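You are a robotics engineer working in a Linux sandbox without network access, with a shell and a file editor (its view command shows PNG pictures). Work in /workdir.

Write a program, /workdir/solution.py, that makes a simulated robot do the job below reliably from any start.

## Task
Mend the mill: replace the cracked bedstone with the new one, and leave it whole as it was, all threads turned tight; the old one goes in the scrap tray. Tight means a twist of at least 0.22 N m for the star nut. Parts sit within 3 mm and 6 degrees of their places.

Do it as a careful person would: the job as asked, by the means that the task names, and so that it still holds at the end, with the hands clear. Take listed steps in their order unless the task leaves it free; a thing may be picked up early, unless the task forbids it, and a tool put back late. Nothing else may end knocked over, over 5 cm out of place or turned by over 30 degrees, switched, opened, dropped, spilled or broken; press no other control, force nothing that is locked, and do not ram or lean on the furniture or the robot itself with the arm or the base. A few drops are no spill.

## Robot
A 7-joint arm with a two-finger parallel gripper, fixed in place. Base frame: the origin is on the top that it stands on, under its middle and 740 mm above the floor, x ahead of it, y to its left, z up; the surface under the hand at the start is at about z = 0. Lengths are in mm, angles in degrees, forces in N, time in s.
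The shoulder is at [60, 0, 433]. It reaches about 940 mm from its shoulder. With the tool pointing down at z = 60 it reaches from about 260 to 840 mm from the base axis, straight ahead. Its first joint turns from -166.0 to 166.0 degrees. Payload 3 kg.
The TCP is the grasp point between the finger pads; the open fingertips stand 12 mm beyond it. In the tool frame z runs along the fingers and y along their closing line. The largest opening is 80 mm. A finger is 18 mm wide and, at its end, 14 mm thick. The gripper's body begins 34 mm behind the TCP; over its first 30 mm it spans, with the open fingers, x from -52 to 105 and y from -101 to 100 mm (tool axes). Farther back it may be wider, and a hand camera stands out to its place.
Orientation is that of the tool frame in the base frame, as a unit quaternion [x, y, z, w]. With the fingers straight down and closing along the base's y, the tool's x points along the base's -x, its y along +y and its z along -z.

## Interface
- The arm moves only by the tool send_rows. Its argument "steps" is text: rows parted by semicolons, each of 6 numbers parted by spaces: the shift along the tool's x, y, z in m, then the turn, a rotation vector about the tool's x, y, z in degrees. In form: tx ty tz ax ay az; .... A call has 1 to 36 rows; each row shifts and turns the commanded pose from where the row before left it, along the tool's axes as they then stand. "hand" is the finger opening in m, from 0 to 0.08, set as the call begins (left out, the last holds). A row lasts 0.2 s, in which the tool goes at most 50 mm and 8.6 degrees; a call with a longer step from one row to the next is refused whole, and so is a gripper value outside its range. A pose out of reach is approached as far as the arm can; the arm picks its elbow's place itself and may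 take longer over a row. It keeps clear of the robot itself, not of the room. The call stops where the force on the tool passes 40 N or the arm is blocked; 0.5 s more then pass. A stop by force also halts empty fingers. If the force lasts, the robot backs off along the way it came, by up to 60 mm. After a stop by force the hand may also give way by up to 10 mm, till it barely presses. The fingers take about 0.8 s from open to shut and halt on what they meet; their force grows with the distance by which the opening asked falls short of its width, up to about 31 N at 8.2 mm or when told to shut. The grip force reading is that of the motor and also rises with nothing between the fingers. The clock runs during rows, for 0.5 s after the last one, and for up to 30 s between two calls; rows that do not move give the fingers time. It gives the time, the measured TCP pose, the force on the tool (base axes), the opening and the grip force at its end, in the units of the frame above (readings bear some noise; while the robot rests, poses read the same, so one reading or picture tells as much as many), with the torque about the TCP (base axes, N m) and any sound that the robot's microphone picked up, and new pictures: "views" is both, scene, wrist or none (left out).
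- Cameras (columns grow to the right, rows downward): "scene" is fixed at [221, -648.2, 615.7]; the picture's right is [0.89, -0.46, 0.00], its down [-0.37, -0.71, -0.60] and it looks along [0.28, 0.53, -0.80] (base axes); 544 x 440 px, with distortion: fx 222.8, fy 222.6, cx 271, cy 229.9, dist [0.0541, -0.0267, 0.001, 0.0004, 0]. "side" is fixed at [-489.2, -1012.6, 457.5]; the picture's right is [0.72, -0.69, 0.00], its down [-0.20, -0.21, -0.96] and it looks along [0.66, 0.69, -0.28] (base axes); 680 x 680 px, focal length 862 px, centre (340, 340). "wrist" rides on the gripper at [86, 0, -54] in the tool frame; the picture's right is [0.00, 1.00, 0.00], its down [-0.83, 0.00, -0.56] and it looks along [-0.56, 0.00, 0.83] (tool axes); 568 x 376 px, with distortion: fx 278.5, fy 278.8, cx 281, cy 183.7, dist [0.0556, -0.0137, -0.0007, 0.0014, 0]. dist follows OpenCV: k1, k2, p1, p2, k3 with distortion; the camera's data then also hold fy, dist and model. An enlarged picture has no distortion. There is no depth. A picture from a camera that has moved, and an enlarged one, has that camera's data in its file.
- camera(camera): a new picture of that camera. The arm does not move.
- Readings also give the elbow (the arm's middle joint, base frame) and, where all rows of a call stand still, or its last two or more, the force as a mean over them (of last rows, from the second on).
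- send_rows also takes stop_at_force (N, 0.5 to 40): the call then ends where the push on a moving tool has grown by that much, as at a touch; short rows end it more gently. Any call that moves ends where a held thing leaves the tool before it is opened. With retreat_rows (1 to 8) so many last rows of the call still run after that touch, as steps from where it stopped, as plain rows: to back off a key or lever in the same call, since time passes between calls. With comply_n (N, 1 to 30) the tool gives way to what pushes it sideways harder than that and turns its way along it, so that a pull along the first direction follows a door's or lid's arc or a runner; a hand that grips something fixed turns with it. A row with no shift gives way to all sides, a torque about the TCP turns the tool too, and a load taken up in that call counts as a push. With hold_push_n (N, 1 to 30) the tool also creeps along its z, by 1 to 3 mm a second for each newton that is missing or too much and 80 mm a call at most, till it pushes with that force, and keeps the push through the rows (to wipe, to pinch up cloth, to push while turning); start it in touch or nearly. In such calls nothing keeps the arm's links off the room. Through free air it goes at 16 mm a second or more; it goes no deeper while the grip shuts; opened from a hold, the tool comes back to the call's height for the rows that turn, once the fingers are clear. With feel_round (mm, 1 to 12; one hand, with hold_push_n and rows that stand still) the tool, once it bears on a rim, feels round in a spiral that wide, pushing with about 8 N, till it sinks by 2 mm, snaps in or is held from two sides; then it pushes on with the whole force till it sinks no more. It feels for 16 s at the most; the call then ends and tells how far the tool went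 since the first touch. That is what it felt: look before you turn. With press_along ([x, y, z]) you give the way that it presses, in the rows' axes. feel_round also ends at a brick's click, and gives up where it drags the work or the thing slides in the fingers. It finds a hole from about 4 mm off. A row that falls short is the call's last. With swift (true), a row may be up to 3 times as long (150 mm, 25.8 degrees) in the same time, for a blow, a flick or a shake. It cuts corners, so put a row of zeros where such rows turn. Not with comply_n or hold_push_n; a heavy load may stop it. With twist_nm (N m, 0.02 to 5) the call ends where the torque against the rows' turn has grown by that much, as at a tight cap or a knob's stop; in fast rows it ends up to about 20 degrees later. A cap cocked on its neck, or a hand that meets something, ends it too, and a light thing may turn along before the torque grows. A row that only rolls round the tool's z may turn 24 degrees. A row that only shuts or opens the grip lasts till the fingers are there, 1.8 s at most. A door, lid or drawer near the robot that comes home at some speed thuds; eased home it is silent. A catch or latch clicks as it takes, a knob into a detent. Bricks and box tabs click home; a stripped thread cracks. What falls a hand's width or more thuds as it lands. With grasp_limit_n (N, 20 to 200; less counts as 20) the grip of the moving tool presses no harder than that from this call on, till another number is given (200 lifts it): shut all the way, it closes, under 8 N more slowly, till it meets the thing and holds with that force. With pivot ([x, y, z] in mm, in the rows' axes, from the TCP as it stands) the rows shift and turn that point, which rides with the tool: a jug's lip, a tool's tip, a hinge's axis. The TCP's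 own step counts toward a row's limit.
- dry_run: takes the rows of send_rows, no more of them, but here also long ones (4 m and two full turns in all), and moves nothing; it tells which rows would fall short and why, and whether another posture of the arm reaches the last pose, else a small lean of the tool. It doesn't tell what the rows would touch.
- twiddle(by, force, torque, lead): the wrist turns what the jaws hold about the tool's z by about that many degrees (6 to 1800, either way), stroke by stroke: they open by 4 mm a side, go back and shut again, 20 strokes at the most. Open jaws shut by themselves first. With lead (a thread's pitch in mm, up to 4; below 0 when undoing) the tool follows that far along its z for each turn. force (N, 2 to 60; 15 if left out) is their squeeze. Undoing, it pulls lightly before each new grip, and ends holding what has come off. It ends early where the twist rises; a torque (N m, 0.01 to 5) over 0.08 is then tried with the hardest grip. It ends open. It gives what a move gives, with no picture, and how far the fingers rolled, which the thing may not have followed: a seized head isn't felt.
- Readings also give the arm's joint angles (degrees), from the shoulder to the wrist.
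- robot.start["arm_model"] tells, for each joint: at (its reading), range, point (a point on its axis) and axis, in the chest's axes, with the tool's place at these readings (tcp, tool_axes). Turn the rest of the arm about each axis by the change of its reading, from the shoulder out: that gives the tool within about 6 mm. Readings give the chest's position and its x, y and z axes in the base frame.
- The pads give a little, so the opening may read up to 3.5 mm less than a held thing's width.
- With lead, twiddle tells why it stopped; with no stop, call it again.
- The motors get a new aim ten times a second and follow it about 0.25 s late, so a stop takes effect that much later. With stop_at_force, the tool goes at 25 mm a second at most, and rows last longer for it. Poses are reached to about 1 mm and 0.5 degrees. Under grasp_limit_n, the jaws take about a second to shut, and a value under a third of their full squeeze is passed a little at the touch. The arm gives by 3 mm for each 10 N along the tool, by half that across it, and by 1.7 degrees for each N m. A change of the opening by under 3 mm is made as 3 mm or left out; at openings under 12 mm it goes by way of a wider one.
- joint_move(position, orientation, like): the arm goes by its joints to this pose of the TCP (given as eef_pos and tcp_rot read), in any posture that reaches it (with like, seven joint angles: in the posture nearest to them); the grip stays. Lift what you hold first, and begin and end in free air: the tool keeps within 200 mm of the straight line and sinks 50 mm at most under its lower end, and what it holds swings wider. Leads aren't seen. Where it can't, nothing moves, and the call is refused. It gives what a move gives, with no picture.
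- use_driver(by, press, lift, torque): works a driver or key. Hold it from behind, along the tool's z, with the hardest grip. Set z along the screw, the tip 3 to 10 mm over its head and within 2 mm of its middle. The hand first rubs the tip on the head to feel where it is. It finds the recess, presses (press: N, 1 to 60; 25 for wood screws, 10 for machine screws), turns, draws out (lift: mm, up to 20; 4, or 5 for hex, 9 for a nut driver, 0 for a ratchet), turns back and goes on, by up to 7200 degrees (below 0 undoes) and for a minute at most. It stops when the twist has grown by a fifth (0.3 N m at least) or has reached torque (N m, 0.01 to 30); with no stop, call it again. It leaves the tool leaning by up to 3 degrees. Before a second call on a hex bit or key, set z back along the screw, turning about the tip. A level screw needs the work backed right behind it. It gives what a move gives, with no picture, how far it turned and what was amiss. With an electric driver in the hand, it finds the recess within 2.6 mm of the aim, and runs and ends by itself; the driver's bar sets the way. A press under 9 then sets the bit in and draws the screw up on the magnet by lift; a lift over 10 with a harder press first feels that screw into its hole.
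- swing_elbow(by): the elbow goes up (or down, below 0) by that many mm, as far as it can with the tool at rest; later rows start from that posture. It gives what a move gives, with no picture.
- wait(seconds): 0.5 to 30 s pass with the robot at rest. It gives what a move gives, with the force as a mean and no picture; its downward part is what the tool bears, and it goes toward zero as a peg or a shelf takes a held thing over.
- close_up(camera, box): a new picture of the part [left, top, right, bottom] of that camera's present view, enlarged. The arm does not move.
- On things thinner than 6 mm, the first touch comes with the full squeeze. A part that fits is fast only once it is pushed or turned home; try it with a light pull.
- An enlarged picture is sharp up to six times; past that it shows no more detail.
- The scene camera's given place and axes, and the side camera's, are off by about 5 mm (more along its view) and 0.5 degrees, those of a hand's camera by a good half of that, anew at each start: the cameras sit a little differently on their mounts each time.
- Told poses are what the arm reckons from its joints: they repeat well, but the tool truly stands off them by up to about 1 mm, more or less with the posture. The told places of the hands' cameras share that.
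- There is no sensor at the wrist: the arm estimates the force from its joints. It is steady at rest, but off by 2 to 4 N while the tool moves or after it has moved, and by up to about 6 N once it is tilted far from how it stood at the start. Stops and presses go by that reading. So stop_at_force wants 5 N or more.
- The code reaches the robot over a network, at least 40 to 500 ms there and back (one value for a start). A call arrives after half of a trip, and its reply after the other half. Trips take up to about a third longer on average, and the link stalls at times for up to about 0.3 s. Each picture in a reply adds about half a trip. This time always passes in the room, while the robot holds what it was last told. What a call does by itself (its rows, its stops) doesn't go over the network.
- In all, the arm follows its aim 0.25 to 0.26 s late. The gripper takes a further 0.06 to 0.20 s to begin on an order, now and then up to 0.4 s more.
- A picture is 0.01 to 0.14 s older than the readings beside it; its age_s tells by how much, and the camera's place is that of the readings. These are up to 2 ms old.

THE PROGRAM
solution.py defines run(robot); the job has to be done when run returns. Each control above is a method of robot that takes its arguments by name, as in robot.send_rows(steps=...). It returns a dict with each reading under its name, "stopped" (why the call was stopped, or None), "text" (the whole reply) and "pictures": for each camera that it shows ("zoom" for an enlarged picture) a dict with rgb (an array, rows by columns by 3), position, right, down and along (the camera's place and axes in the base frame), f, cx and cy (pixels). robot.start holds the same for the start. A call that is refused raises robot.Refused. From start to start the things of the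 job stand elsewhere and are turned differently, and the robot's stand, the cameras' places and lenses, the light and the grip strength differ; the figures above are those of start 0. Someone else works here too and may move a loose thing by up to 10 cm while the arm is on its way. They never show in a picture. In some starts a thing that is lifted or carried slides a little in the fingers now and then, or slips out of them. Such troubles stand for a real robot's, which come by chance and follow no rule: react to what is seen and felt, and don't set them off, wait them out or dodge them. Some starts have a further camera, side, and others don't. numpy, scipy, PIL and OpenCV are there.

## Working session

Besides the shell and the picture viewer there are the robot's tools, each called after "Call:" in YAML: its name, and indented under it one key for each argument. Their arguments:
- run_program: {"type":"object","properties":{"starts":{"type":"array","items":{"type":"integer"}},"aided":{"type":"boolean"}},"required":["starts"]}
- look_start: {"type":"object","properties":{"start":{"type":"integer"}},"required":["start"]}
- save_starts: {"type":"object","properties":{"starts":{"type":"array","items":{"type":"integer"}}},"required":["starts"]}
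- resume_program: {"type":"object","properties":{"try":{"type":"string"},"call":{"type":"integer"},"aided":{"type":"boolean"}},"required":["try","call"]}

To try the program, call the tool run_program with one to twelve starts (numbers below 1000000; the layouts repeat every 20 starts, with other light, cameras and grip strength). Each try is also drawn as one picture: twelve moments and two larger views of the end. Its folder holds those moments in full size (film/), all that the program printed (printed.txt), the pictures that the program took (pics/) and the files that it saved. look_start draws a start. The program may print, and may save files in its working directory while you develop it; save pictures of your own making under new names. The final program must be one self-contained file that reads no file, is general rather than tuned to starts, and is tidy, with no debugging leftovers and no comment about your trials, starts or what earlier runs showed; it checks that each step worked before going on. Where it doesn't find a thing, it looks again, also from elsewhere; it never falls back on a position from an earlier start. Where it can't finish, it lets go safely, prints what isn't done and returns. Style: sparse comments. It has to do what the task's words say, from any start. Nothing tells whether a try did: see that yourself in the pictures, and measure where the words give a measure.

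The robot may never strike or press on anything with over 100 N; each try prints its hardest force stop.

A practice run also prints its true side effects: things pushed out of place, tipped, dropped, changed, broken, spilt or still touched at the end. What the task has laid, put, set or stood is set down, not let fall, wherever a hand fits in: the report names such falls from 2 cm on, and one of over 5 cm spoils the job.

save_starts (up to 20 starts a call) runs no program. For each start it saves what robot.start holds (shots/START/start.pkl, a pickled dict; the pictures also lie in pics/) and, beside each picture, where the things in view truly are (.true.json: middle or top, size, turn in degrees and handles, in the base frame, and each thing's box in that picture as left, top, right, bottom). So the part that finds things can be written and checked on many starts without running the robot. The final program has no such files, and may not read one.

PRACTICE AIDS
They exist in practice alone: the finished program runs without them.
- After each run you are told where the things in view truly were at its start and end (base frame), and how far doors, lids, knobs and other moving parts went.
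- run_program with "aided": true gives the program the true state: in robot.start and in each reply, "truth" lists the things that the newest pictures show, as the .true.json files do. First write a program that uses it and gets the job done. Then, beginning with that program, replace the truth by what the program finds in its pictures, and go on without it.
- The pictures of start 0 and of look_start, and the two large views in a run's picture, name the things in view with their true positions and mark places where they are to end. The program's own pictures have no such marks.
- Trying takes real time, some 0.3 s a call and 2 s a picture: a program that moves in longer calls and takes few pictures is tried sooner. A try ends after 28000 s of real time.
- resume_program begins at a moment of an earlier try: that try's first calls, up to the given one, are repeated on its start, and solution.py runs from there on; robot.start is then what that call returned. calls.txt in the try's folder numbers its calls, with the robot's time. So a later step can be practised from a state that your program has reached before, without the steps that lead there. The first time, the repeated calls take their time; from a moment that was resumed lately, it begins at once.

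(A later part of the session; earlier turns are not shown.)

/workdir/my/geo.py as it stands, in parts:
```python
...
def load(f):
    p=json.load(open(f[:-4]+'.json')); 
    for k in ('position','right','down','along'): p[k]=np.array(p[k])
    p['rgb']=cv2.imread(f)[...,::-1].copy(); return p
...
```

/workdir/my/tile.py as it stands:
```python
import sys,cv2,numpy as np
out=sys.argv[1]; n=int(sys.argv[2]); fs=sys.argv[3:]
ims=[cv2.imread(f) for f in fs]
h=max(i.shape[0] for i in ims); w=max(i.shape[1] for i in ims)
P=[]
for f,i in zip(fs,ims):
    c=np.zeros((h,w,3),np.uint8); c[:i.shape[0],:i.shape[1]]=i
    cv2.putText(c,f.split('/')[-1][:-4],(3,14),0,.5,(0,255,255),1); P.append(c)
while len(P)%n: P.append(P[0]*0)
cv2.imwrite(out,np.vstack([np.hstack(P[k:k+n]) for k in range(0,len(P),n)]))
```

View /workdir/my/t.png

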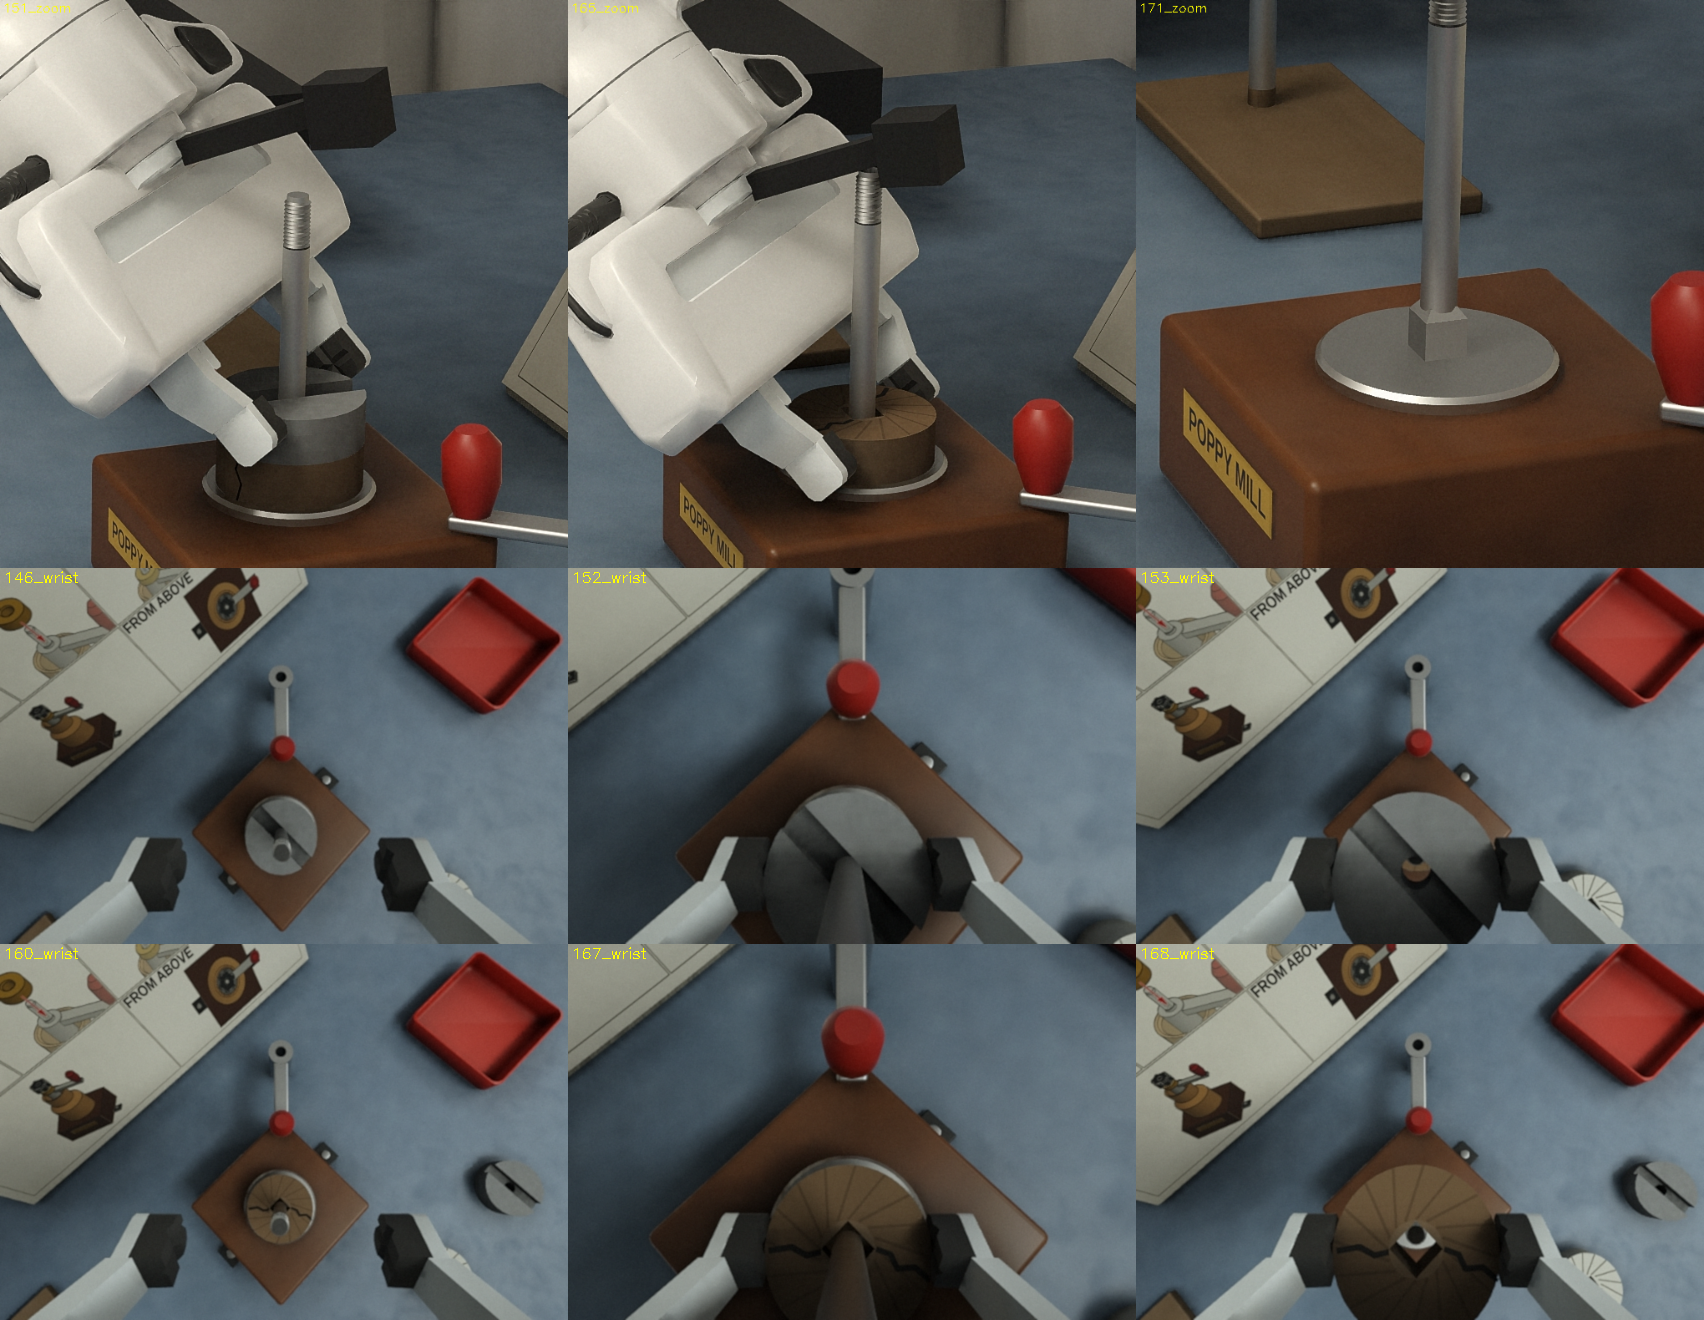

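```bash
cd /workdir; cat > my/lib1.py <<'E'
import numpy as np, cv2, pickle
from scipy.spatial.transform import Rotation as Rot

def attitude(yaw, lean=0.0):
    return Rot.from_euler('z', yaw, degrees=True) * Rot.from_quat([0, 1, 0, 0]) * Rot.from_euler('y', lean, degrees=True)

def rows_between(a, b, step=40.0, turn=8.0):
    """a, b: x, y, z, yaw, lean"""
    d = b - a
    n = max(1, int(np.ceil(max(np.linalg.norm(d[:3]) / step, np.hypot(d[3], d[4]) / turn))))
    out = []
    for i in range(n):
        p, q = a + d * i / n, a + d * (i + 1) / n
        R = attitude(*p[3:]).inv()
        out.append([*R.apply(q[:3] - p[:3]) / 1000, *(R * attitude(*q[3:])).as_rotvec(degrees=True)])
    return out

def text(rows):
    return '; '.join(' '.join(f'{v:.7f}' for v in r) for r in rows)

class Arm:
    def __init__(s, robot):
        s.r = robot; s.last = robot.start; s.log = []
        X = s.R.as_matrix()
        yaw = np.degrees(np.arctan2(-X[0, 1], X[1, 1]))
        s.cmd = np.array([*s.p, yaw, np.degrees(np.arcsin(X[2, 0]))])
    @property
    def p(s): return np.array(s.last['eef_pos'], float)
    @property
    def R(s): return Rot.from_quat(s.last['tcp_rot'])
    def go(s, pose, step=40, turn=8, still=0, **kw):
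        pose = np.array(pose, float)
        rows = rows_between(s.cmd, pose, step, turn) + [[0] * 6] * still
        while rows:
            rep = s.last = s.r.send_rows(steps=text(rows[:36]), **kw); rows = rows[36:]
            if rep['stopped']: break
        s.cmd = pose.copy()
        if rep['stopped']: s.cmd[:3] = s.p
        e = (attitude(*pose[3:]).inv() * s.R).as_rotvec(degrees=True)
        print('go', np.round(pose, 1), 'err', np.round(s.p - pose[:3], 1), np.round(e, 1), rep['wrist_force'], rep['finger_gap'], rep['joint angles'], (rep['stopped'] or '')[:60])
        s.keep(rep)
        return rep
    def keep(s, rep):
        for c, p in rep.get('pictures', {}).items():
            s.log.append(dict(cam=c, pic=p, eef=s.last['eef_pos'], rot=s.last['tcp_rot'], gap=s.last['finger_gap'], truth=rep.get('truth')))
    def dry(s, poses):
        rows, a = [], s.cmd
        for b in poses:
            b = np.array(b, float); rows += rows_between(a, b, 1000, 45); a = b
        return s.r.dry_run(steps=text(rows))['text']

def truth(rep):
    return {t['name']: t for t in rep.get('truth', [])}
def turn2(deg, v):
    c, s = np.cos(np.radians(deg)), np.sin(np.radians(deg))
    return np.array([c * v[0] - s * v[1], s * v[0] + c * v[1]])
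E
cat > my/e7.py <<'E'
def run(robot):
    a = Arm(robot); a.keep(robot.start)
    T = truth(robot.start)
    M = np.array(T['star nut']['centre'][:2]); my = T['star nut']['yaw']
    az = np.degrees(np.arctan2(M[1], M[0] - 60))
    print('mill', M, my, az)
    S = np.array([60, 0]) + turn2(az, [330, 0])
    a.go([*S, 420, az, 0], views='wrist')
    a.go([*M, 400, az, 0], views='wrist')
    for yaw in range(-180, 211, 30):
        print(yaw, 'rel az', round(my + yaw - az), a.dry([[*M, 260, az + np.clip(my + yaw - az, -90, 150), 0], [*M, 220, my + yaw, 45], [*M, 73, my + yaw, 45]])[:330])
    for yaw in (-90, 0, 90, 180):
        a.go([*(M + turn2(my + yaw, [10, 0])), 250, my + yaw, 0], views='wrist')
    a.go([*M, 250, my, 0])
    for d in ([0, 0, -20], [1, 0, 0], [0.5, 0, 0], [0, 0.5, 0], [0, 0.5, 0], [-1, 0, 0], [0, 0, -1], [0, -2, 0], [0, 0, 0]):
        a.go(a.cmd + [*d, 0, 0])
    a.go([*M, 260, my - 60, 0])
    a.go([*M, 260, my - 90, 45], views='wrist')
    P = M + turn2(my, [80, -190])
    a.go([*P, 260, my - 90, 45], views='wrist')
    a.go([*P, 120, my - 90, 45])
    pickle.dump(a.log, open('log.pkl', 'wb'))
E
cat my/lib1.py my/e7.py > solution.py
```

```text
(no output)
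```

Call:
run_program:
  starts: [14,13,5]
  aided: true

```text
start 14: the program ran to its end; ended at 34 s after 34 calls; force stops 0; side effects: none; picture: runs/011_start14/film.png
truly, at the start (base frame, mm): new bedstone middle [591.0, 137.0, 9.0], turned 67.0 degrees; runner stone middle [350.0, 108.0, 81.0], turned 0.0 degrees; mill hopper middle [350.0, 108.0, 92.0], turned 0.0 degrees; mill crank middle [387.0, 108.0, 132.0], turned 0.0 degrees; brass collar middle [350.0, 108.0, 150.0], turned 0.0 degrees; star nut middle [350.0, 108.0, 164.0], turned 0.0 degrees; scrap tray top [585.0, -18.0, 4.0], turned -80.0 degrees
truly, at the end (base frame, mm): new bedstone middle [591.0, 137.0, 9.0], turned 67.0 degrees; mill hopper middle [350.0, 108.0, 92.0], turned 0.0 degrees; mill crank middle [387.0, 108.0, 132.0], turned 0.0 degrees; brass collar middle [350.0, 108.0, 150.0], turned 0.0 degrees; star nut middle [350.0, 108.0, 164.0], turned 0.0 degrees; scrap tray top [585.0, -18.0, 4.0], turned -80.0 degrees; scrap tray middle [585.0, -18.0, 13.0], turned -80.0 degrees
degrees about the base axes)
go [350.  98. 250. -90.   0.] err [-0.2 -0.4  0.3] [0.2 0.1 0.2] [-0.1, 0.2, 0.5] 79.9 [6.9, -21.3, 15.0, 172.5, 11.7, 28.9, 100.9] 
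go [360. 108. 250.   0.   0.] err [ 0.   0.  -0.1] [ 0.2  0.1 -0.1] [0.0, 0.0, -0.4] 79.9 [20.8, -18.1, -1.2, 170.5, -1.2, 27.8, 20.6] 
go [350. 118. 250.  90.   0.] err [-0.3  0.3  0.7] [ 0.   0.2 -0.4] [0.1, -1.1, -1.0] 79.9 [37.4, -20.3, -19.1, 171.3, -14.1, 28.8, -58.6] 
go [340. 108. 250. 180.   0.] err [-0.7  0.1  0. ] [-0.1  0.  -0.2] [0.2, -0.9, -0.3] 79.9 [49.1, -25.4, -36.7, 172.7, -29.5, 31.6, -139.3] 
go [350. 108. 250.   0.   0.] err [-0.2 -0.3  0.2] [-0.1 -0.1  0.1] [-0.9, -1.7, -0.8] 79.9 [19.4, -20.1, 1.2, 172.3, 1.1, 27.6, 19.7] 
go [350. 108. 230.   0.   0.] err [-0.6  0.   0. ] [-0.1 -0.1 -0.2] [-1.2, -1.0, 0.2] 79.9 [19.5, -15.3, 1.3, 172.6, 1.1, 22.5, 19.5] 
go [351. 108. 230.   0.   0.] err [-0.3  0.   0.1] [-0.1 -0.1 -0.2] [-2.0, -0.7, 0.4] 79.9 [19.4, -15.1, 1.2, 172.4, 1.0, 22.5, 19.4] 
go [351.5 108.  230.    0.    0. ] err [-0.8  0.1  0.2] [-0.1 -0.1 -0.2] [-2.1, -0.8, 0.4] 79.9 [19.4, -15.1, 1.2, 172.4, 1.0, 22.5, 19.5] 
go [351.5 108.5 230.    0.    0. ] err [-0.2  0.2  0.2] [-0.1 -0.1 -0.2] [-1.5, -0.9, -0.1] 79.9 [19.4, -14.9, 1.3, 172.3, 1.1, 22.5, 19.5] 
go [351.5 109.  230.    0.    0. ] err [-0.2 -0.3  0.3] [-0.1 -0.1 -0.2] [-1.5, -0.8, 0.0] 79.9 [19.4, -14.9, 1.2, 172.3, 1.1, 22.4, 19.5] 
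go [350.5 109.  230.    0.    0. ] err [0.4 0.3 0.1] [-0.1 -0.1 -0.2] [-1.0, -0.9, 0.1] 79.9 [19.5, -15.0, 1.3, 172.4, 1.1, 22.4, 19.7] 
go [350.5 109.  229.    0.    0. ] err [-0.6 -0.5  0. ] [-0.1 -0.1 -0.2] [-0.7, -0.2, 1.0] 79.9 [19.5, -14.9, 1.3, 172.5, 1.1, 22.2, 19.6] 
go [350.5 107.  229.    0.    0. ] err [-0.4  0.2  0.2] [-0.2 -0.1 -0.1] [-0.5, 0.2, 0.8] 79.9 [19.4, -15.0, 1.1, 172.6, 1.0, 22.2, 19.4] 
go [350.5 107.  229.    0.    0. ] err [-0.5  0.3  0.1] [-0.1 -0.1 -0.2] [-0.7, 0.2, 0.8] 79.9 [19.4, -14.9, 1.2, 172.6, 1.0, 22.2, 19.4] 
go [350. 108. 260. -60.   0.] err [-0.1  0.   0.8] [ 0.3 -0.   0.1] [0.7, -0.8, -3.0] 79.9 [11.3, -22.8, 11.6, 171.8, 8.6, 31.1, 74.7] 
go [350. 108. 260. -90.  45.] err [-0.4 -0.2 -0.1] [-0.1  0.2  0.1] [1.9, -2.1, -1.3] 79.9 [23.0, -18.3, -21.2, 170.2, 62.7, 44.5, 39.6] 
go [430. -82. 260. -90.  45.] err [-1.2 -0.3 -0.1] [ 0.  -0.   0.1] [1.5, -1.9, 0.2] 79.9 [7.5, 3.6, -35.9, 145.5, 45.1, 66.0, 29.3] 
go [430. -82. 120. -90.  45.] err [-1.   0.1 -0.3] [0.1 0.2 0. ] [1.6, -1.3, 0.7] 79.9 [5.0, 30.7, -29.7, 138.6, 65.3, 64.1, 9.0]

start 13: the program ran to its end; ended at 36 s after 34 calls; force stops 0; side effects: none; picture: runs/011_start13/film.png
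truly, at the start (base frame, mm): new bedstone middle [401.0, 296.0, 9.0], turned -160.0 degrees; runner stone middle [171.0, 324.0, 81.0], turned 45.0 degrees; mill hopper middle [171.0, 324.0, 92.0], turned 45.0 degrees; mill crank middle [197.0, 350.0, 132.0], turned 45.0 degrees; brass collar middle [171.0, 324.0, 150.0], turned 45.0 degrees; star nut middle [171.0, 324.0, 164.0], turned 45.0 degrees; scrap tray top [313.0, 467.0, 4.0], turned -108.0 degrees; leaflet middle [50.0, 610.0, 133.0], turned 37.0 degrees
truly, at the end (base frame, mm): new bedstone middle [401.0, 296.0, 9.0], turned -160.0 degrees; runner stone middle [171.0, 324.0, 81.0], turned 45.0 degrees; mill hopper middle [171.0, 324.0, 92.0], turned 45.0 degrees; mill crank middle [197.0, 350.0, 132.0], turned 45.0 degrees; brass collar middle [171.0, 324.0, 150.0], turned 45.0 degrees; star nut middle [171.0, 324.0, 164.0], turned 45.0 degrees; scrap tray top [313.0, 467.0, 4.0], turned -108.0 degrees; scrap tray middle [313.0, 467.0, 13.0], turned -108.0 degrees
 11.0] degrees about the base axes)
go [178.1 316.9 250.  -45.    0. ] err [-0.2  0.1  0.6] [0.  0.1 0. ] [0.0, 0.5, 0.9] 80.1 [61.3, -15.0, 9.6, 167.2, 5.5, 27.7, 110.8] 
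go [178.1 331.1 250.   45.    0. ] err [-0.1 -0.7  0.1] [ 0.3 -0.  -0.2] [-0.8, 0.7, 1.1] 80.1 [74.5, -12.5, -4.7, 164.9, -2.5, 27.7, 27.0] 
go [163.9 331.1 250.  135.    0. ] err [ 0.4 -0.2  0.4] [ 0.1  0.1 -0.1] [-0.1, 0.0, -0.6] 80.1 [88.5, -13.9, -18.2, 165.6, -9.5, 27.8, -55.9] 
go [163.9 316.9 250.  225.    0. ] err [-0.   0.3  0.1] [-0.2  0.2 -0. ] [0.2, 0.5, 1.9] 80.1 [101.2, -17.9, -34.7, 167.3, -21.5, 29.3, -138.4] 
go [171. 324. 250.  45.   0.] err [0.  0.1 0.7] [ 0.  -0.1  0.3] [0.8, 0.0, 0.4] 80.1 [74.8, -14.1, -4.3, 166.4, -2.3, 27.6, 28.0] 
go [171. 324. 230.  45.   0.] err [-0.6  0.3  0.8] [0.  0.  0.1] [0.1, 1.3, 0.7] 80.1 [74.9, -9.8, -4.1, 166.6, -1.8, 23.1, 27.6] 
go [172. 324. 230.  45.   0.] err [-0.5  0.4  0.2] [0.  0.  0.2] [0.3, 1.4, 0.7] 80.1 [74.8, -9.6, -4.2, 166.6, -1.8, 23.0, 27.5] 
go [172.5 324.  230.   45.    0. ] err [ 0.1 -0.1  0.2] [0.  0.  0.2] [0.5, 0.8, 0.4] 80.1 [74.7, -9.6, -4.4, 166.6, -1.9, 23.0, 27.2] 
go [172.5 324.5 230.   45.    0. ] err [-0.3  0.1  0.2] [0.  0.  0.1] [0.6, 0.7, 0.0] 80.1 [74.7, -9.5, -4.3, 166.4, -1.9, 23.0, 27.4] 
go [172.5 325.  230.   45.    0. ] err [-0.2 -0.4  0.2] [0.  0.  0.1] [0.5, 0.7, 0.1] 80.1 [74.7, -9.5, -4.3, 166.5, -1.9, 23.0, 27.3] 
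go [171.5 325.  230.   45.    0. ] err [0.3 0.7 0.2] [0.  0.  0.1] [1.2, 0.7, 0.2] 80.1 [74.8, -9.4, -4.2, 166.3, -1.8, 23.0, 27.4] 
go [171.5 325.  229.   45.    0. ] err [-0.2 -0.2  0.5] [0.  0.  0.1] [0.9, 1.5, 0.0] 80.1 [74.8, -9.3, -4.1, 166.4, -1.8, 22.8, 27.5] 
go [171.5 323.  229.   45.    0. ] err [-0.2 -0.1  0.6] [ 0.  -0.1  0.1] [0.8, 1.3, -0.5] 80.1 [74.7, -9.7, -4.2, 166.8, -1.8, 22.8, 27.4] 
go [171.5 323.  229.   45.    0. ] err [-0.2 -0.1  0.5] [0.  0.  0.1] [0.9, 1.4, -0.4] 80.1 [74.7, -9.6, -4.2, 166.8, -1.9, 22.8, 27.4] 
go [171. 324. 260. -15.   0.] err [-0.2  0.3  0.4] [-0.  -0.2  0.1] [1.0, 0.1, 0.8] 80.1 [64.7, -16.1, 7.5, 166.2, 3.7, 29.8, 83.8] 
go [171. 324. 260. -45.  45.] err [-0.3 -0.2  0.7] [-0.2  0.1  0.3] [2.0, 0.7, -1.8] 80.1 [79.6, -14.4, -23.1, 166.3, 70.9, 41.0, 40.3] 
go [361.9 246.2 260.  -45.   45. ] err [-0.3 -0.8  0.7] [-0.   0.   0.2] [2.1, -0.3, -1.3] 80.1 [60.8, 3.0, -37.3, 146.4, 49.6, 63.2, 32.1] 
go [361.9 246.2 120.  -45.   45. ] err [ 0.5 -0.3  0.3] [0.1 0.1 0.1] [2.6, -0.7, -0.5] 80.1 [59.2, 31.4, -32.3, 138.8, 71.5, 64.5, 10.8]

start 5: the program ran to its end; ended at 43 s after 34 calls; force stops 0; side effects: none; picture: runs/011_start5/film.png
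truly, at the start (base frame, mm): new bedstone middle [497.0, -553.0, 9.0], turned 37.0 degrees; mill hopper middle [465.0, -313.0, 92.0], turned -45.0 degrees; mill crank middle [491.0, -339.0, 132.0], turned -45.0 degrees; brass collar middle [465.0, -313.0, 150.0], turned -45.0 degrees; star nut middle [465.0, -313.0, 164.0], turned -45.0 degrees; scrap tray top [670.0, -546.0, 4.0], turned -45.0 degrees
truly, at the end (base frame, mm): new bedstone middle [497.0, -553.0, 9.0], turned 37.0 degrees; mill hopper middle [465.0, -313.0, 92.0], turned -45.0 degrees; mill crank middle [491.0, -339.0, 132.0], turned -45.0 degrees; brass collar middle [465.0, -313.0, 150.0], turned -45.0 degrees; star nut middle [465.0, -313.0, 164.0], turned -45.0 degrees; scrap tray top [670.0, -546.0, 4.0], turned -45.0 degrees; scrap tray middle [670.0, -546.0, 13.0], turned -45.0 degrees
105.0] 
go [ 472.1 -320.1  250.   -45.     0. ] err [ 0.2 -0.4  0.7] [ 0.1 -0.  -0.2] [-0.9, 0.4, -1.7] 80.0 [-86.7, 18.3, 48.0, 132.1, -22.8, 37.6, 22.9] 
go [ 472.1 -305.9  250.    45.     0. ] err [ 0.3 -0.5  0.7] [-0.   0.1 -0. ] [0.0, -0.9, -0.1] 80.0 [-101.9, 25.9, 64.2, 132.7, -36.6, 41.5, -56.2] 
go [ 457.9 -305.9  250.   135.     0. ] err [ 0.4 -0.6  0.9] [ 0.1 -0.  -0.3] [-0.5, 1.3, -0.5] 80.0 [-114.7, 41.0, 76.9, 132.8, -54.6, 51.5, -136.0] 
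go [ 465. -313.  250.  -45.    0.] err [ 0.2 -0.1  0.3] [-0.1  0.   0. ] [-1.7, 0.3, -1.6] 80.0 [-87.8, 16.6, 49.0, 134.3, -21.1, 36.5, 22.3] 
go [ 465. -313.  230.  -45.    0.] err [ 0.4 -0.7  0.5] [-0.1  0.   0. ] [-0.1, 1.2, -0.3] 80.0 [-85.2, 19.6, 45.8, 134.1, -24.9, 34.6, 24.9] 
go [ 466. -313.  230.  -45.    0.] err [ 0.  -1.1  0.7] [-0.1  0.   0. ] [-1.4, -0.2, -1.5] 80.0 [-85.1, 19.7, 45.7, 133.9, -24.9, 34.6, 24.9] 
go [ 466.5 -313.   230.   -45.     0. ] err [0.2 0.  0.5] [-0.1  0.   0. ] [-1.0, -1.2, -1.7] 80.0 [-85.0, 19.7, 45.7, 134.0, -24.9, 34.6, 25.0] 
go [ 466.5 -312.5  230.   -45.     0. ] err [ 0.1 -0.6  0.5] [-0.1  0.   0. ] [-1.1, -1.2, -1.5] 80.0 [-85.0, 19.7, 45.7, 134.0, -24.9, 34.6, 25.0] 
go [ 466.5 -312.   230.   -45.     0. ] err [ 0.6 -0.1  0.4] [-0.1  0.   0. ] [-1.8, -0.6, -1.4] 80.0 [-84.9, 19.7, 45.7, 134.0, -24.9, 34.6, 25.2] 
go [ 465.5 -312.   230.   -45.     0. ] err [ 0.  -0.5  0.3] [-0.1  0.   0. ] [-0.5, 0.9, -1.9] 80.0 [-85.1, 19.5, 45.8, 134.2, -24.8, 34.5, 24.9] 
go [ 465.5 -312.   229.   -45.     0. ] err [ 0.2 -0.5  0.3] [-0.1  0.   0. ] [-1.4, 0.0, -1.8] 80.0 [-86.4, 20.2, 47.0, 134.1, -26.2, 34.7, 25.9] 
go [ 465.5 -314.   229.   -45.     0. ] err [ 0.5 -0.4  0.4] [-0.1  0.   0. ] [-0.8, 1.1, -1.3] 80.0 [-86.4, 20.4, 46.8, 133.8, -26.2, 34.8, 25.8] 
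go [ 465.5 -314.   229.   -45.     0. ] err [ 0.3 -0.3  0.3] [-0.1  0.   0. ] [-0.8, 1.1, -1.3] 80.0 [-86.4, 20.4, 46.8, 133.8, -26.2, 34.8, 25.8] 
go [ 465. -313.  260. -105.    0.] err [ 0.7 -0.2  0.4] [0.1 0.2 0.4] [0.4, 2.2, -2.7] 80.0 [-78.9, 12.6, 40.6, 134.5, -13.5, 36.8, 77.3] 
go [ 465. -313.  260. -135.   45.] err [ 0.1 -0.7  1.3] [-0.1 -0.1  0. ] [-0.6, -0.5, -1.6] 80.0 [-102.5, 23.5, 54.4, 132.3, 38.5, 44.5, 54.8] 
go [ 387.2 -503.9  260.  -135.    45. ] err [-0.4 -0.7  0.5] [ 0.1 -0.  -0. ] [-0.1, 2.7, -0.1] 80.0 [-102.2, 39.3, 39.5, 103.1, 19.7, 64.1, 57.5] 
go [ 387.2 -503.9  120.  -135.    45. ] err [-0.4 -0.6  0.9] [-0.1  0.   0. ] [-1.0, 0.4, -0.3] 80.0 [-96.6, 54.7, 33.4, 98.9, 16.2, 54.4, 52.4]
```

```bash
cd /workdir; ls runs/011* ; cat runs/011*/printed.txt | cut -c1-260
```

```text
runs/011_start13:
calls.txt
film
film.png
log.pkl
pics
printed.txt
solution.py

runs/011_start14:
calls.txt
film
film.png
log.pkl
pics
printed.txt
solution.py

runs/011_start5:
calls.txt
film
film.png
log.pkl
pics
printed.txt
solution.py
mill [171. 324.] 45.0 71.08891992543614
go [167.  312.2 420.   71.1   0. ] err [-0.2  0.1  0.1] [-0.1 -0.2 -0.1] [-0.3, 0.4, -0.3] 80.1 [83.7, -40.4, -11.9, 156.7, -8.6, 63.2, 7.2] 
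go [171.  324.  400.   71.1   0. ] err [-0.4 -0.3  0.3] [0.  0.  0.1] [0.8, 0.2, 0.6] 80.1 [83.7, -36.2, -12.4, 157.0, -8.4, 58.9, 7.1] 
-180 rel az -206 would fall short: row 5, 6 (row 5: the arm would meet the robot's body; short by 6.0 mm and 17.0 degrees; another posture of the arm reaches the last pose)
-150 rel az -176 would fall short: row 6 (row 6: the arm would meet the robot's body; short by 119.0 mm and 0.0 degrees; no clear posture reaches the last pose from here; it does with the tool turned by [3.0, 10.0, 11.0] degrees about the base axes)
-120 rel az -146 every row is in reach
-90 rel az -116 every row is in reach
-60 rel az -86 every row is in reach
-30 rel az -56 every row is in reach
0 rel az -26 every row is in reach
30 rel az 4 every row is in reach
60 rel az 34 every row is in reach
90 rel az 64 every row is in reach
120 rel az 94 every row is in reach
150 rel az 124 every row is in reach
180 rel az 154 every row is in reach
210 rel az 184 would fall short: row 6, 7 (row 6: the arm would meet the robot's body; short by 4.0 mm and 6.0 degrees; no clear posture reaches the last pose from here; it does with the tool turned by [3.0, 10.0, 11.0] degrees about the base axes)
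go [178.1 316.9 250.  -45.    0. ] err [-0.2  0.1  0.6] [0.  0.1 0. ] [0.0, 0.5, 0.9] 80.1 [61.3, -15.0, 9.6, 167.2, 5.5, 27.7, 110.8] 
go [178.1 331.1 250.   45.    0. ] err [-0.1 -0.7  0.1] [ 0.3 -0.  -0.2] [-0.8, 0.7, 1.1] 80.1 [74.5, -12.5, -4.7, 164.9, -2.5, 27.7, 27.0] 
go [163.9 331.1 250.  135.    0. ] err [ 0.4 -0.2  0.4] [ 0.1  0.1 -0.1] [-0.1, 0.0, -0.6] 80.1 [88.5, -13.9, -18.2, 165.6, -9.5, 27.8, -55.9] 
go [163.9 316.9 250.  225.    0. ] err [-0.   0.3  0.1] [-0.2  0.2 -0. ] [0.2, 0.5, 1.9] 80.1 [101.2, -17.9, -34.7, 167.3, -21.5, 29.3, -138.4] 
go [171. 324. 250.  45.   0.] err [0.  0.1 0.7] [ 0.  -0.1  0.3] [0.8, 0.0, 0.4] 80.1 [74.8, -14.1, -4.3, 166.4, -2.3, 27.6, 28.0] 
go [171. 324. 230.  45.   0.] err [-0.6  0.3  0.8] [0.  0.  0.1] [0.1, 1.3, 0.7] 80.1 [74.9, -9.8, -4.1, 166.6, -1.8, 23.1, 27.6] 
go [172. 324. 230.  45.   0.] err [-0.5  0.4  0.2] [0.  0.  0.2] [0.3, 1.4, 0.7] 80.1 [74.8, -9.6, -4.2, 166.6, -1.8, 23.0, 27.5] 
go [172.5 324.  230.   45.    0. ] err [ 0.1 -0.1  0.2] [0.  0.  0.2] [0.5, 0.8, 0.4] 80.1 [74.7, -9.6, -4.4, 166.6, -1.9, 23.0, 27.2] 
go [172.5 324.5 230.   45.    0. ] err [-0.3  0.1  0.2] [0.  0.  0.1] [0.6, 0.7, 0.0] 80.1 [74.7, -9.5, -4.3, 166.4, -1.9, 23.0, 27.4] 
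go [172.5 325.  230.   45.    0. ] err [-0.2 -0.4  0.2] [0.  0.  0.1] [0.5, 0.7, 0.1] 80.1 [74.7, -9.5, -4.3, 166.5, -1.9, 23.0, 27.3] 
go [171.5 325.  230.   45.    0. ] err [0.3 0.7 0.2] [0.  0.  0.1] [1.2, 0.7, 0.2] 80.1 [74.8, -9.4, -4.2, 166.3, -1.8, 23.0, 27.4] 
go [171.5 325.  229.   45.    0. ] err [-0.2 -0.2  0.5] [0.  0.  0.1] [0.9, 1.5, 0.0] 80.1 [74.8, -9.3, -4.1, 166.4, -1.8, 22.8, 27.5] 
go [171.5 323.  229.   45.    0. ] err [-0.2 -0.1  0.6] [ 0.  -0.1  0.1] [0.8, 1.3, -0.5] 80.1 [74.7, -9.7, -4.2, 166.8, -1.8, 22.8, 27.4] 
go [171.5 323.  229.   45.    0. ] err [-0.2 -0.1  0.5] [0.  0.  0.1] [0.9, 1.4, -0.4] 80.1 [74.7, -9.6, -4.2, 166.8, -1.9, 22.8, 27.4] 
go [171. 324. 260. -15.   0.] err [-0.2  0.3  0.4] [-0.  -0.2  0.1] [1.0, 0.1, 0.8] 80.1 [64.7, -16.1, 7.5, 166.2, 3.7, 29.8, 83.8] 
go [171. 324. 260. -45.  45.] err [-0.3 -0.2  0.7] [-0.2  0.1  0.3] [2.0, 0.7, -1.8] 80.1 [79.6, -14.4, -23.1, 166.3, 70.9, 41.0, 40.3] 
go [361.9 246.2 260.  -45.   45. ] err [-0.3 -0.8  0.7] [-0.   0.   0.2] [2.1, -0.3, -1.3] 80.1 [60.8, 3.0, -37.3, 146.4, 49.6, 63.2, 32.1] 
go [361.9 246.2 120.  -45.   45. ] err [ 0.5 -0.3  0.3] [0.1 0.1 0.1] [2.6, -0.7, -0.5] 80.1 [59.2, 31.4, -32.3, 138.8, 71.5, 64.5, 10.8] 
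mill [350. 108.] 0.0 20.42602476308901
go [369.3 115.2 420.   20.4   0. ] err [-0.4 -0.1  0.1] [ 0.  -0.1 -0.2] [-0.2, -2.7, 1.5] 79.9 [29.1, -40.0, -8.2, 156.8, -5.9, 63.0, 4.9] 
go [350.  108.  400.   20.4   0. ] err [-0.1 -0.1 -0.3] [-0.3 -0.2 -0.1] [0.1, -0.1, 1.3] 79.9 [28.5, -43.4, -8.2, 161.9, -6.1, 61.1, 5.0] 
-180 rel az -200 would fall short: row 5, 6 (row 5: the arm would meet the robot's body; short by 7.0 mm and 20.0 degrees; another posture of the arm reaches the last pose)
-150 rel az -170 would fall short: row 6 (row 6: joint 4, 5 at its end (1 is at the shoulder); short by 89.0 mm and 0.0 degrees; no clear posture reaches the last pose from here; it does with the tool turned by [9.0, 5.0, 11.0] degrees about the base axes)
-120 rel az -140 every row is in reach
-90 rel az -110 every row is in reach
-60 rel az -80 every row is in reach
-30 rel az -50 every row is in reach
0 rel az -20 every row is in reach
30 rel az 10 every row is in reach
60 rel az 40 every row is in reach
90 rel az 70 every row is in reach
120 rel az 100 every row is in reach
150 rel az 130 every row is in reach
180 rel az 160 would fall short: row 5, 6, 7 (row 5: the arm would meet the robot's body; short by 9.0 mm and 11.0 degrees; another posture of the arm reaches the last pose)
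210 rel az 190 would fall short: row 5, 6, 7 (row 5: the arm would meet the robot's body; short by 10.0 mm and 15.0 degrees; no clear posture reaches the last pose from here; it does with the tool turned by [9.0, 5.0, 11.0] degrees about the base axes)
go [350.  98. 250. -90.   0.] err [-0.2 -0.4  0.3] [0.2 0.1 0.2] [-0.1, 0.2, 0.5] 79.9 [6.9, -21.3, 15.0, 172.5, 11.7, 28.9, 100.9] 
go [360. 108. 250.   0.   0.] err [ 0.   0.  -0.1] [ 0.2  0.1 -0.1] [0.0, 0.0, -0.4] 79.9 [20.8, -18.1, -1.2, 170.5, -1.2, 27.8, 20.6] 
go [350. 118. 250.  90.   0.] err [-0.3  0.3  0.7] [ 0.   0.2 -0.4] [0.1, -1.1, -1.0] 79.9 [37.4, -20.3, -19.1, 171.3, -14.1, 28.8, -58.6] 
go [340. 108. 250. 180.   0.] err [-0.7  0.1  0. ] [-0.1  0.  -0.2] [0.2, -0.9, -0.3] 79.9 [49.1, -25.4, -36.7, 172.7, -29.5, 31.6, -139.3] 
go [350. 108. 250.   0.   0.] err [-0.2 -0.3  0.2] [-0.1 -0.1  0.1] [-0.9, -1.7, -0.8] 79.9 [19.4, -20.1, 1.2, 172.3, 1.1, 27.6, 19.7] 
go [350. 108. 230.   0.   0.] err [-0.6  0.   0. ] [-0.1 -0.1 -0.2] [-1.2, -1.0, 0.2] 79.9 [19.5, -15.3, 1.3, 172.6, 1.1, 22.5, 19.5] 
go [351. 108. 230.   0.   0.] err [-0.3  0.   0.1] [-0.1 -0.1 -0.2] [-2.0, -0.7, 0.4] 79.9 [19.4, -15.1, 1.2, 172.4, 1.0, 22.5, 19.4] 
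go [351.5 108.  230.    0.    0. ] err [-0.8  0.1  0.2] [-0.1 -0.1 -0.2] [-2.1, -0.8, 0.4] 79.9 [19.4, -15.1, 1.2, 172.4, 1.0, 22.5, 19.5] 
go [351.5 108.5 230.    0.    0. ] err [-0.2  0.2  0.2] [-0.1 -0.1 -0.2] [-1.5, -0.9, -0.1] 79.9 [19.4, -14.9, 1.3, 172.3, 1.1, 22.5, 19.5] 
go [351.5 109.  230.    0.    0. ] err [-0.2 -0.3  0.3] [-0.1 -0.1 -0.2] [-1.5, -0.8, 0.0] 79.9 [19.4, -14.9, 1.2, 172.3, 1.1, 22.4, 19.5] 
go [350.5 109.  230.    0.    0. ] err [0.4 0.3 0.1] [-0.1 -0.1 -0.2] [-1.0, -0.9, 0.1] 79.9 [19.5, -15.0, 1.3, 172.4, 1.1, 22.4, 19.7] 
go [350.5 109.  229.    0.    0. ] err [-0.6 -0.5  0. ] [-0.1 -0.1 -0.2] [-0.7, -0.2, 1.0] 79.9 [19.5, -14.9, 1.3, 172.5, 1.1, 22.2, 19.6] 
go [350.5 107.  229.    0.    0. ] err [-0.4  0.2  0.2] [-0.2 -0.1 -0.1] [-0.5, 0.2, 0.8] 79.9 [19.4, -15.0, 1.1, 172.6, 1.0, 22.2, 19.4] 
go [350.5 107.  229.    0.    0. ] err [-0.5  0.3  0.1] [-0.1 -0.1 -0.2] [-0.7, 0.2, 0.8] 79.9 [19.4, -14.9, 1.2, 172.6, 1.0, 22.2, 19.4] 
go [350. 108. 260. -60.   0.] err [-0.1  0.   0.8] [ 0.3 -0.   0.1] [0.7, -0.8, -3.0] 79.9 [11.3, -22.8, 11.6, 171.8, 8.6, 31.1, 74.7] 
go [350. 108. 260. -90.  45.] err [-0.4 -0.2 -0.1] [-0.1  0.2  0.1] [1.9, -2.1, -1.3] 79.9 [23.0, -18.3, -21.2, 170.2, 62.7, 44.5, 39.6] 
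go [430. -82. 260. -90.  45.] err [-1.2 -0.3 -0.1] [ 0.  -0.   0.1] [1.5, -1.9, 0.2] 79.9 [7.5, 3.6, -35.9, 145.5, 45.1, 66.0, 29.3] 
go [430. -82. 120. -90.  45.] err [-1.   0.1 -0.3] [0.1 0.2 0. ] [1.6, -1.3, 0.7] 79.9 [5.0, 30.7, -29.7, 138.6, 65.3, 64.1, 9.0] 
mill [ 465. -313.] -45.0 -37.698266591305774
go [ 321.1 -201.8  420.   -37.7    0. ] err [-0.3  0.8  0. ] [ 0.  -0.3  0.2] [0.4, -0.2, -2.1] 80.0 [-67.6, -44.6, 27.8, 156.1, 21.0, 66.3, -17.7] 
go [ 465.  -313.   400.   -37.7    0. ] err [ 0.3 -0.8  0.2] [-0.2  0.1  0.1] [-2.1, 1.6, -0.8] 80.0 [-78.9, -5.2, 40.5, 128.0, 4.3, 56.1, -3.2] 
-180 rel az -187 every row is in reach
-150 rel az -157 every row is in reach
-120 rel az -127 every row is in reach
-90 rel az -97 every row is in reach
-60 rel az -67 every row is in reach
-30 rel az -37 every row is in reach
0 rel az -7 every row is in reach
30 rel az 23 every row is in reach
60 rel az 53 every row is in reach
90 rel az 83 every row is in reach
120 rel az 113 every row is in reach
150 rel az 143 every row is in reach
180 rel az 173 every row is in reach
210 rel az 203 every row is in reach
go [ 457.9 -320.1  250.  -135.     0. ] err [ 0.5 -0.3  0.7] [ 0.3 -0.  -0.1] [-1.8, 2.0, -0.4] 80.0 [-73.7, 12.9, 34.2, 134.8, -12.5, 35.3, 105.0] 
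go [ 472.1 -320.1  250.   -45.     0. ] err [ 0.2 -0.4  0.7] [ 0.1 -0.  -0.2] [-0.9, 0.4, -1.7] 80.0 [-86.7, 18.3, 48.0, 132.1, -22.8, 37.6, 22.9] 
go [ 472.1 -305.9  250.    45.     0. ] err [ 0.3 -0.5  0.7] [-0.   0.1 -0. ] [0.0, -0.9, -0.1] 80.0 [-101.9, 25.9, 64.2, 132.7, -36.6, 41.5, -56.2] 
go [ 457.9 -305.9  250.   135.     0. ] err [ 0.4 -0.6  0.9] [ 0.1 -0.  -0.3] [-0.5, 1.3, -0.5] 80.0 [-114.7, 41.0, 76.9, 132.8, -54.6, 51.5, -136.0] 
go [ 465. -313.  250.  -45.    0.] err [ 0.2 -0.1  0.3] [-0.1  0.   0. ] [-1.7, 0.3, -1.6] 80.0 [-87.8, 16.6, 49.0, 134.3, -21.1, 36.5, 22.3] 
go [ 465. -313.  230.  -45.    0.] err [ 0.4 -0.7  0.5] [-0.1  0.   0. ] [-0.1, 1.2, -0.3] 80.0 [-85.2, 19.6, 45.8, 134.1, -24.9, 34.6, 24.9] 
go [ 466. -313.  230.  -45.    0.] err [ 0.  -1.1  0.7] [-0.1  0.   0. ] [-1.4, -0.2, -1.5] 80.0 [-85.1, 19.7, 45.7, 133.9, -24.9, 34.6, 24.9] 
go [ 466.5 -313.   230.   -45.     0. ] err [0.2 0.  0.5] [-0.1  0.   0. ] [-1.0, -1.2, -1.7] 80.0 [-85.0, 19.7, 45.7, 134.0, -24.9, 34.6, 25.0] 
go [ 466.5 -312.5  230.   -45.     0. ] err [ 0.1 -0.6  0.5] [-0.1  0.   0. ] [-1.1, -1.2, -1.5] 80.0 [-85.0, 19.7, 45.7, 134.0, -24.9, 34.6, 25.0] 
go [ 466.5 -312.   230.   -45.     0. ] err [ 0.6 -0.1  0.4] [-0.1  0.   0. ] [-1.8, -0.6, -1.4] 80.0 [-84.9, 19.7, 45.7, 134.0, -24.9, 34.6, 25.2] 
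go [ 465.5 -312.   230.   -45.     0. ] err [ 0.  -0.5  0.3] [-0.1  0.   0. ] [-0.5, 0.9, -1.9] 80.0 [-85.1, 19.5, 45.8, 134.2, -24.8, 34.5, 24.9] 
go [ 465.5 -312.   229.   -45.     0. ] err [ 0.2 -0.5  0.3] [-0.1  0.   0. ] [-1.4, 0.0, -1.8] 80.0 [-86.4, 20.2, 47.0, 134.1, -26.2, 34.7, 25.9] 
go [ 465.5 -314.   229.   -45.     0. ] err [ 0.5 -0.4  0.4] [-0.1  0.   0. ] [-0.8, 1.1, -1.3] 80.0 [-86.4, 20.4, 46.8, 133.8, -26.2, 34.8, 25.8] 
go [ 465.5 -314.   229.   -45.     0. ] err [ 0.3 -0.3  0.3] [-0.1  0.   0. ] [-0.8, 1.1, -1.3] 80.0 [-86.4, 20.4, 46.8, 133.8, -26.2, 34.8, 25.8] 
go [ 465. -313.  260. -105.    0.] err [ 0.7 -0.2  0.4] [0.1 0.2 0.4] [0.4, 2.2, -2.7] 80.0 [-78.9, 12.6, 40.6, 134.5, -13.5, 36.8, 77.3] 
go [ 465. -313.  260. -135.   45.] err [ 0.1 -0.7  1.3] [-0.1 -0.1  0. ] [-0.6, -0.5, -1.6] 80.0 [-102.5, 23.5, 54.4, 132.3, 38.5, 44.5, 54.8] 
go [ 387.2 -503.9  260.  -135.    45. ] err [-0.4 -0.7  0.5] [ 0.1 -0.  -0. ] [-0.1, 2.7, -0.1] 80.0 [-102.2, 39.3, 39.5, 103.1, 19.7, 64.1, 57.5] 
go [ 387.2 -503.9  120.  -135.    45. ] err [-0.4 -0.6  0.9] [-0.1  0.   0. ] [-1.0, 0.4, -0.3] 80.0 [-96.6, 54.7, 33.4, 98.9, 16.2, 54.4, 52.4] 
```

```bash
cd /workdir
python3 my/tile.py my/t.png 3 runs/011_start14/pics/00[12]_wrist.png runs/011_start14/pics/0[12]*_wrist.png | head; ls runs/011_start14/pics/*wrist.png; python3 - <<'E'
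import sys,pickle; sys.path.insert(0,'my')
import numpy as np,cv2,json
# table outline and robot plate, mill frame, from the scene/side pictures
out=[]
for s in (1,7,9,10,19,5):
    d=pickle.load(open(f'shots/{s}/start.pkl','rb')); p=d['pictures']['scene']
    T={t['name']:t for t in json.load(open(f'shots/{s}/pics/000_scene.true.json'))['things']}
    M=np.array(T['star nut']['centre'][:2]); a=np.radians(T['star nut']['yaw'])
    x,y=np.meshgrid(np.arange(-900,900,3.),np.arange(600,-700,-3.))
    P=np.stack([M[0]+x*np.cos(a)-y*np.sin(a),M[1]+x*np.sin(a)+y*np.cos(a),0*x],-1)-p['position']
    w=P@p['along']; u=P@p['right']/w; v=P@p['down']/w; r2=u*u+v*v; k=1+p['dist'][0]*r2+p['dist'][1]*r2*r2
    im=cv2.remap(p['rgb'],(p['cx']+p['f']*u*k).astype('f4'),(p['cy']+p['f']*v*k).astype('f4'),1)[...,::-1].copy(); im[(r2>2.5)|(w<0)]=0
    for g in range(-900,900,100): cv2.line(im,((g+900)//3,0),((g+900)//3,999),(0,0,255) if g==0 else (0,160,0))
    for g in range(-700,600,100): cv2.line(im,(0,(600-g)//3),(999,(600-g)//3),(0,0,255) if g==0 else (0,160,0))
    out.append(im)
cv2.imwrite('my/t2.png',np.vstack([np.hstack(out[:3]),np.hstack(out[3:])]))
E
```

```text
runs/011_start14/pics/000_wrist.png
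runs/011_start14/pics/001_wrist.png
runs/011_start14/pics/002_wrist.png
runs/011_start14/pics/017_wrist.png
runs/011_start14/pics/019_wrist.png
runs/011_start14/pics/020_wrist.png
runs/011_start14/pics/022_wrist.png
runs/011_start14/pics/036_wrist.png
runs/011_start14/pics/038_wrist.png
```

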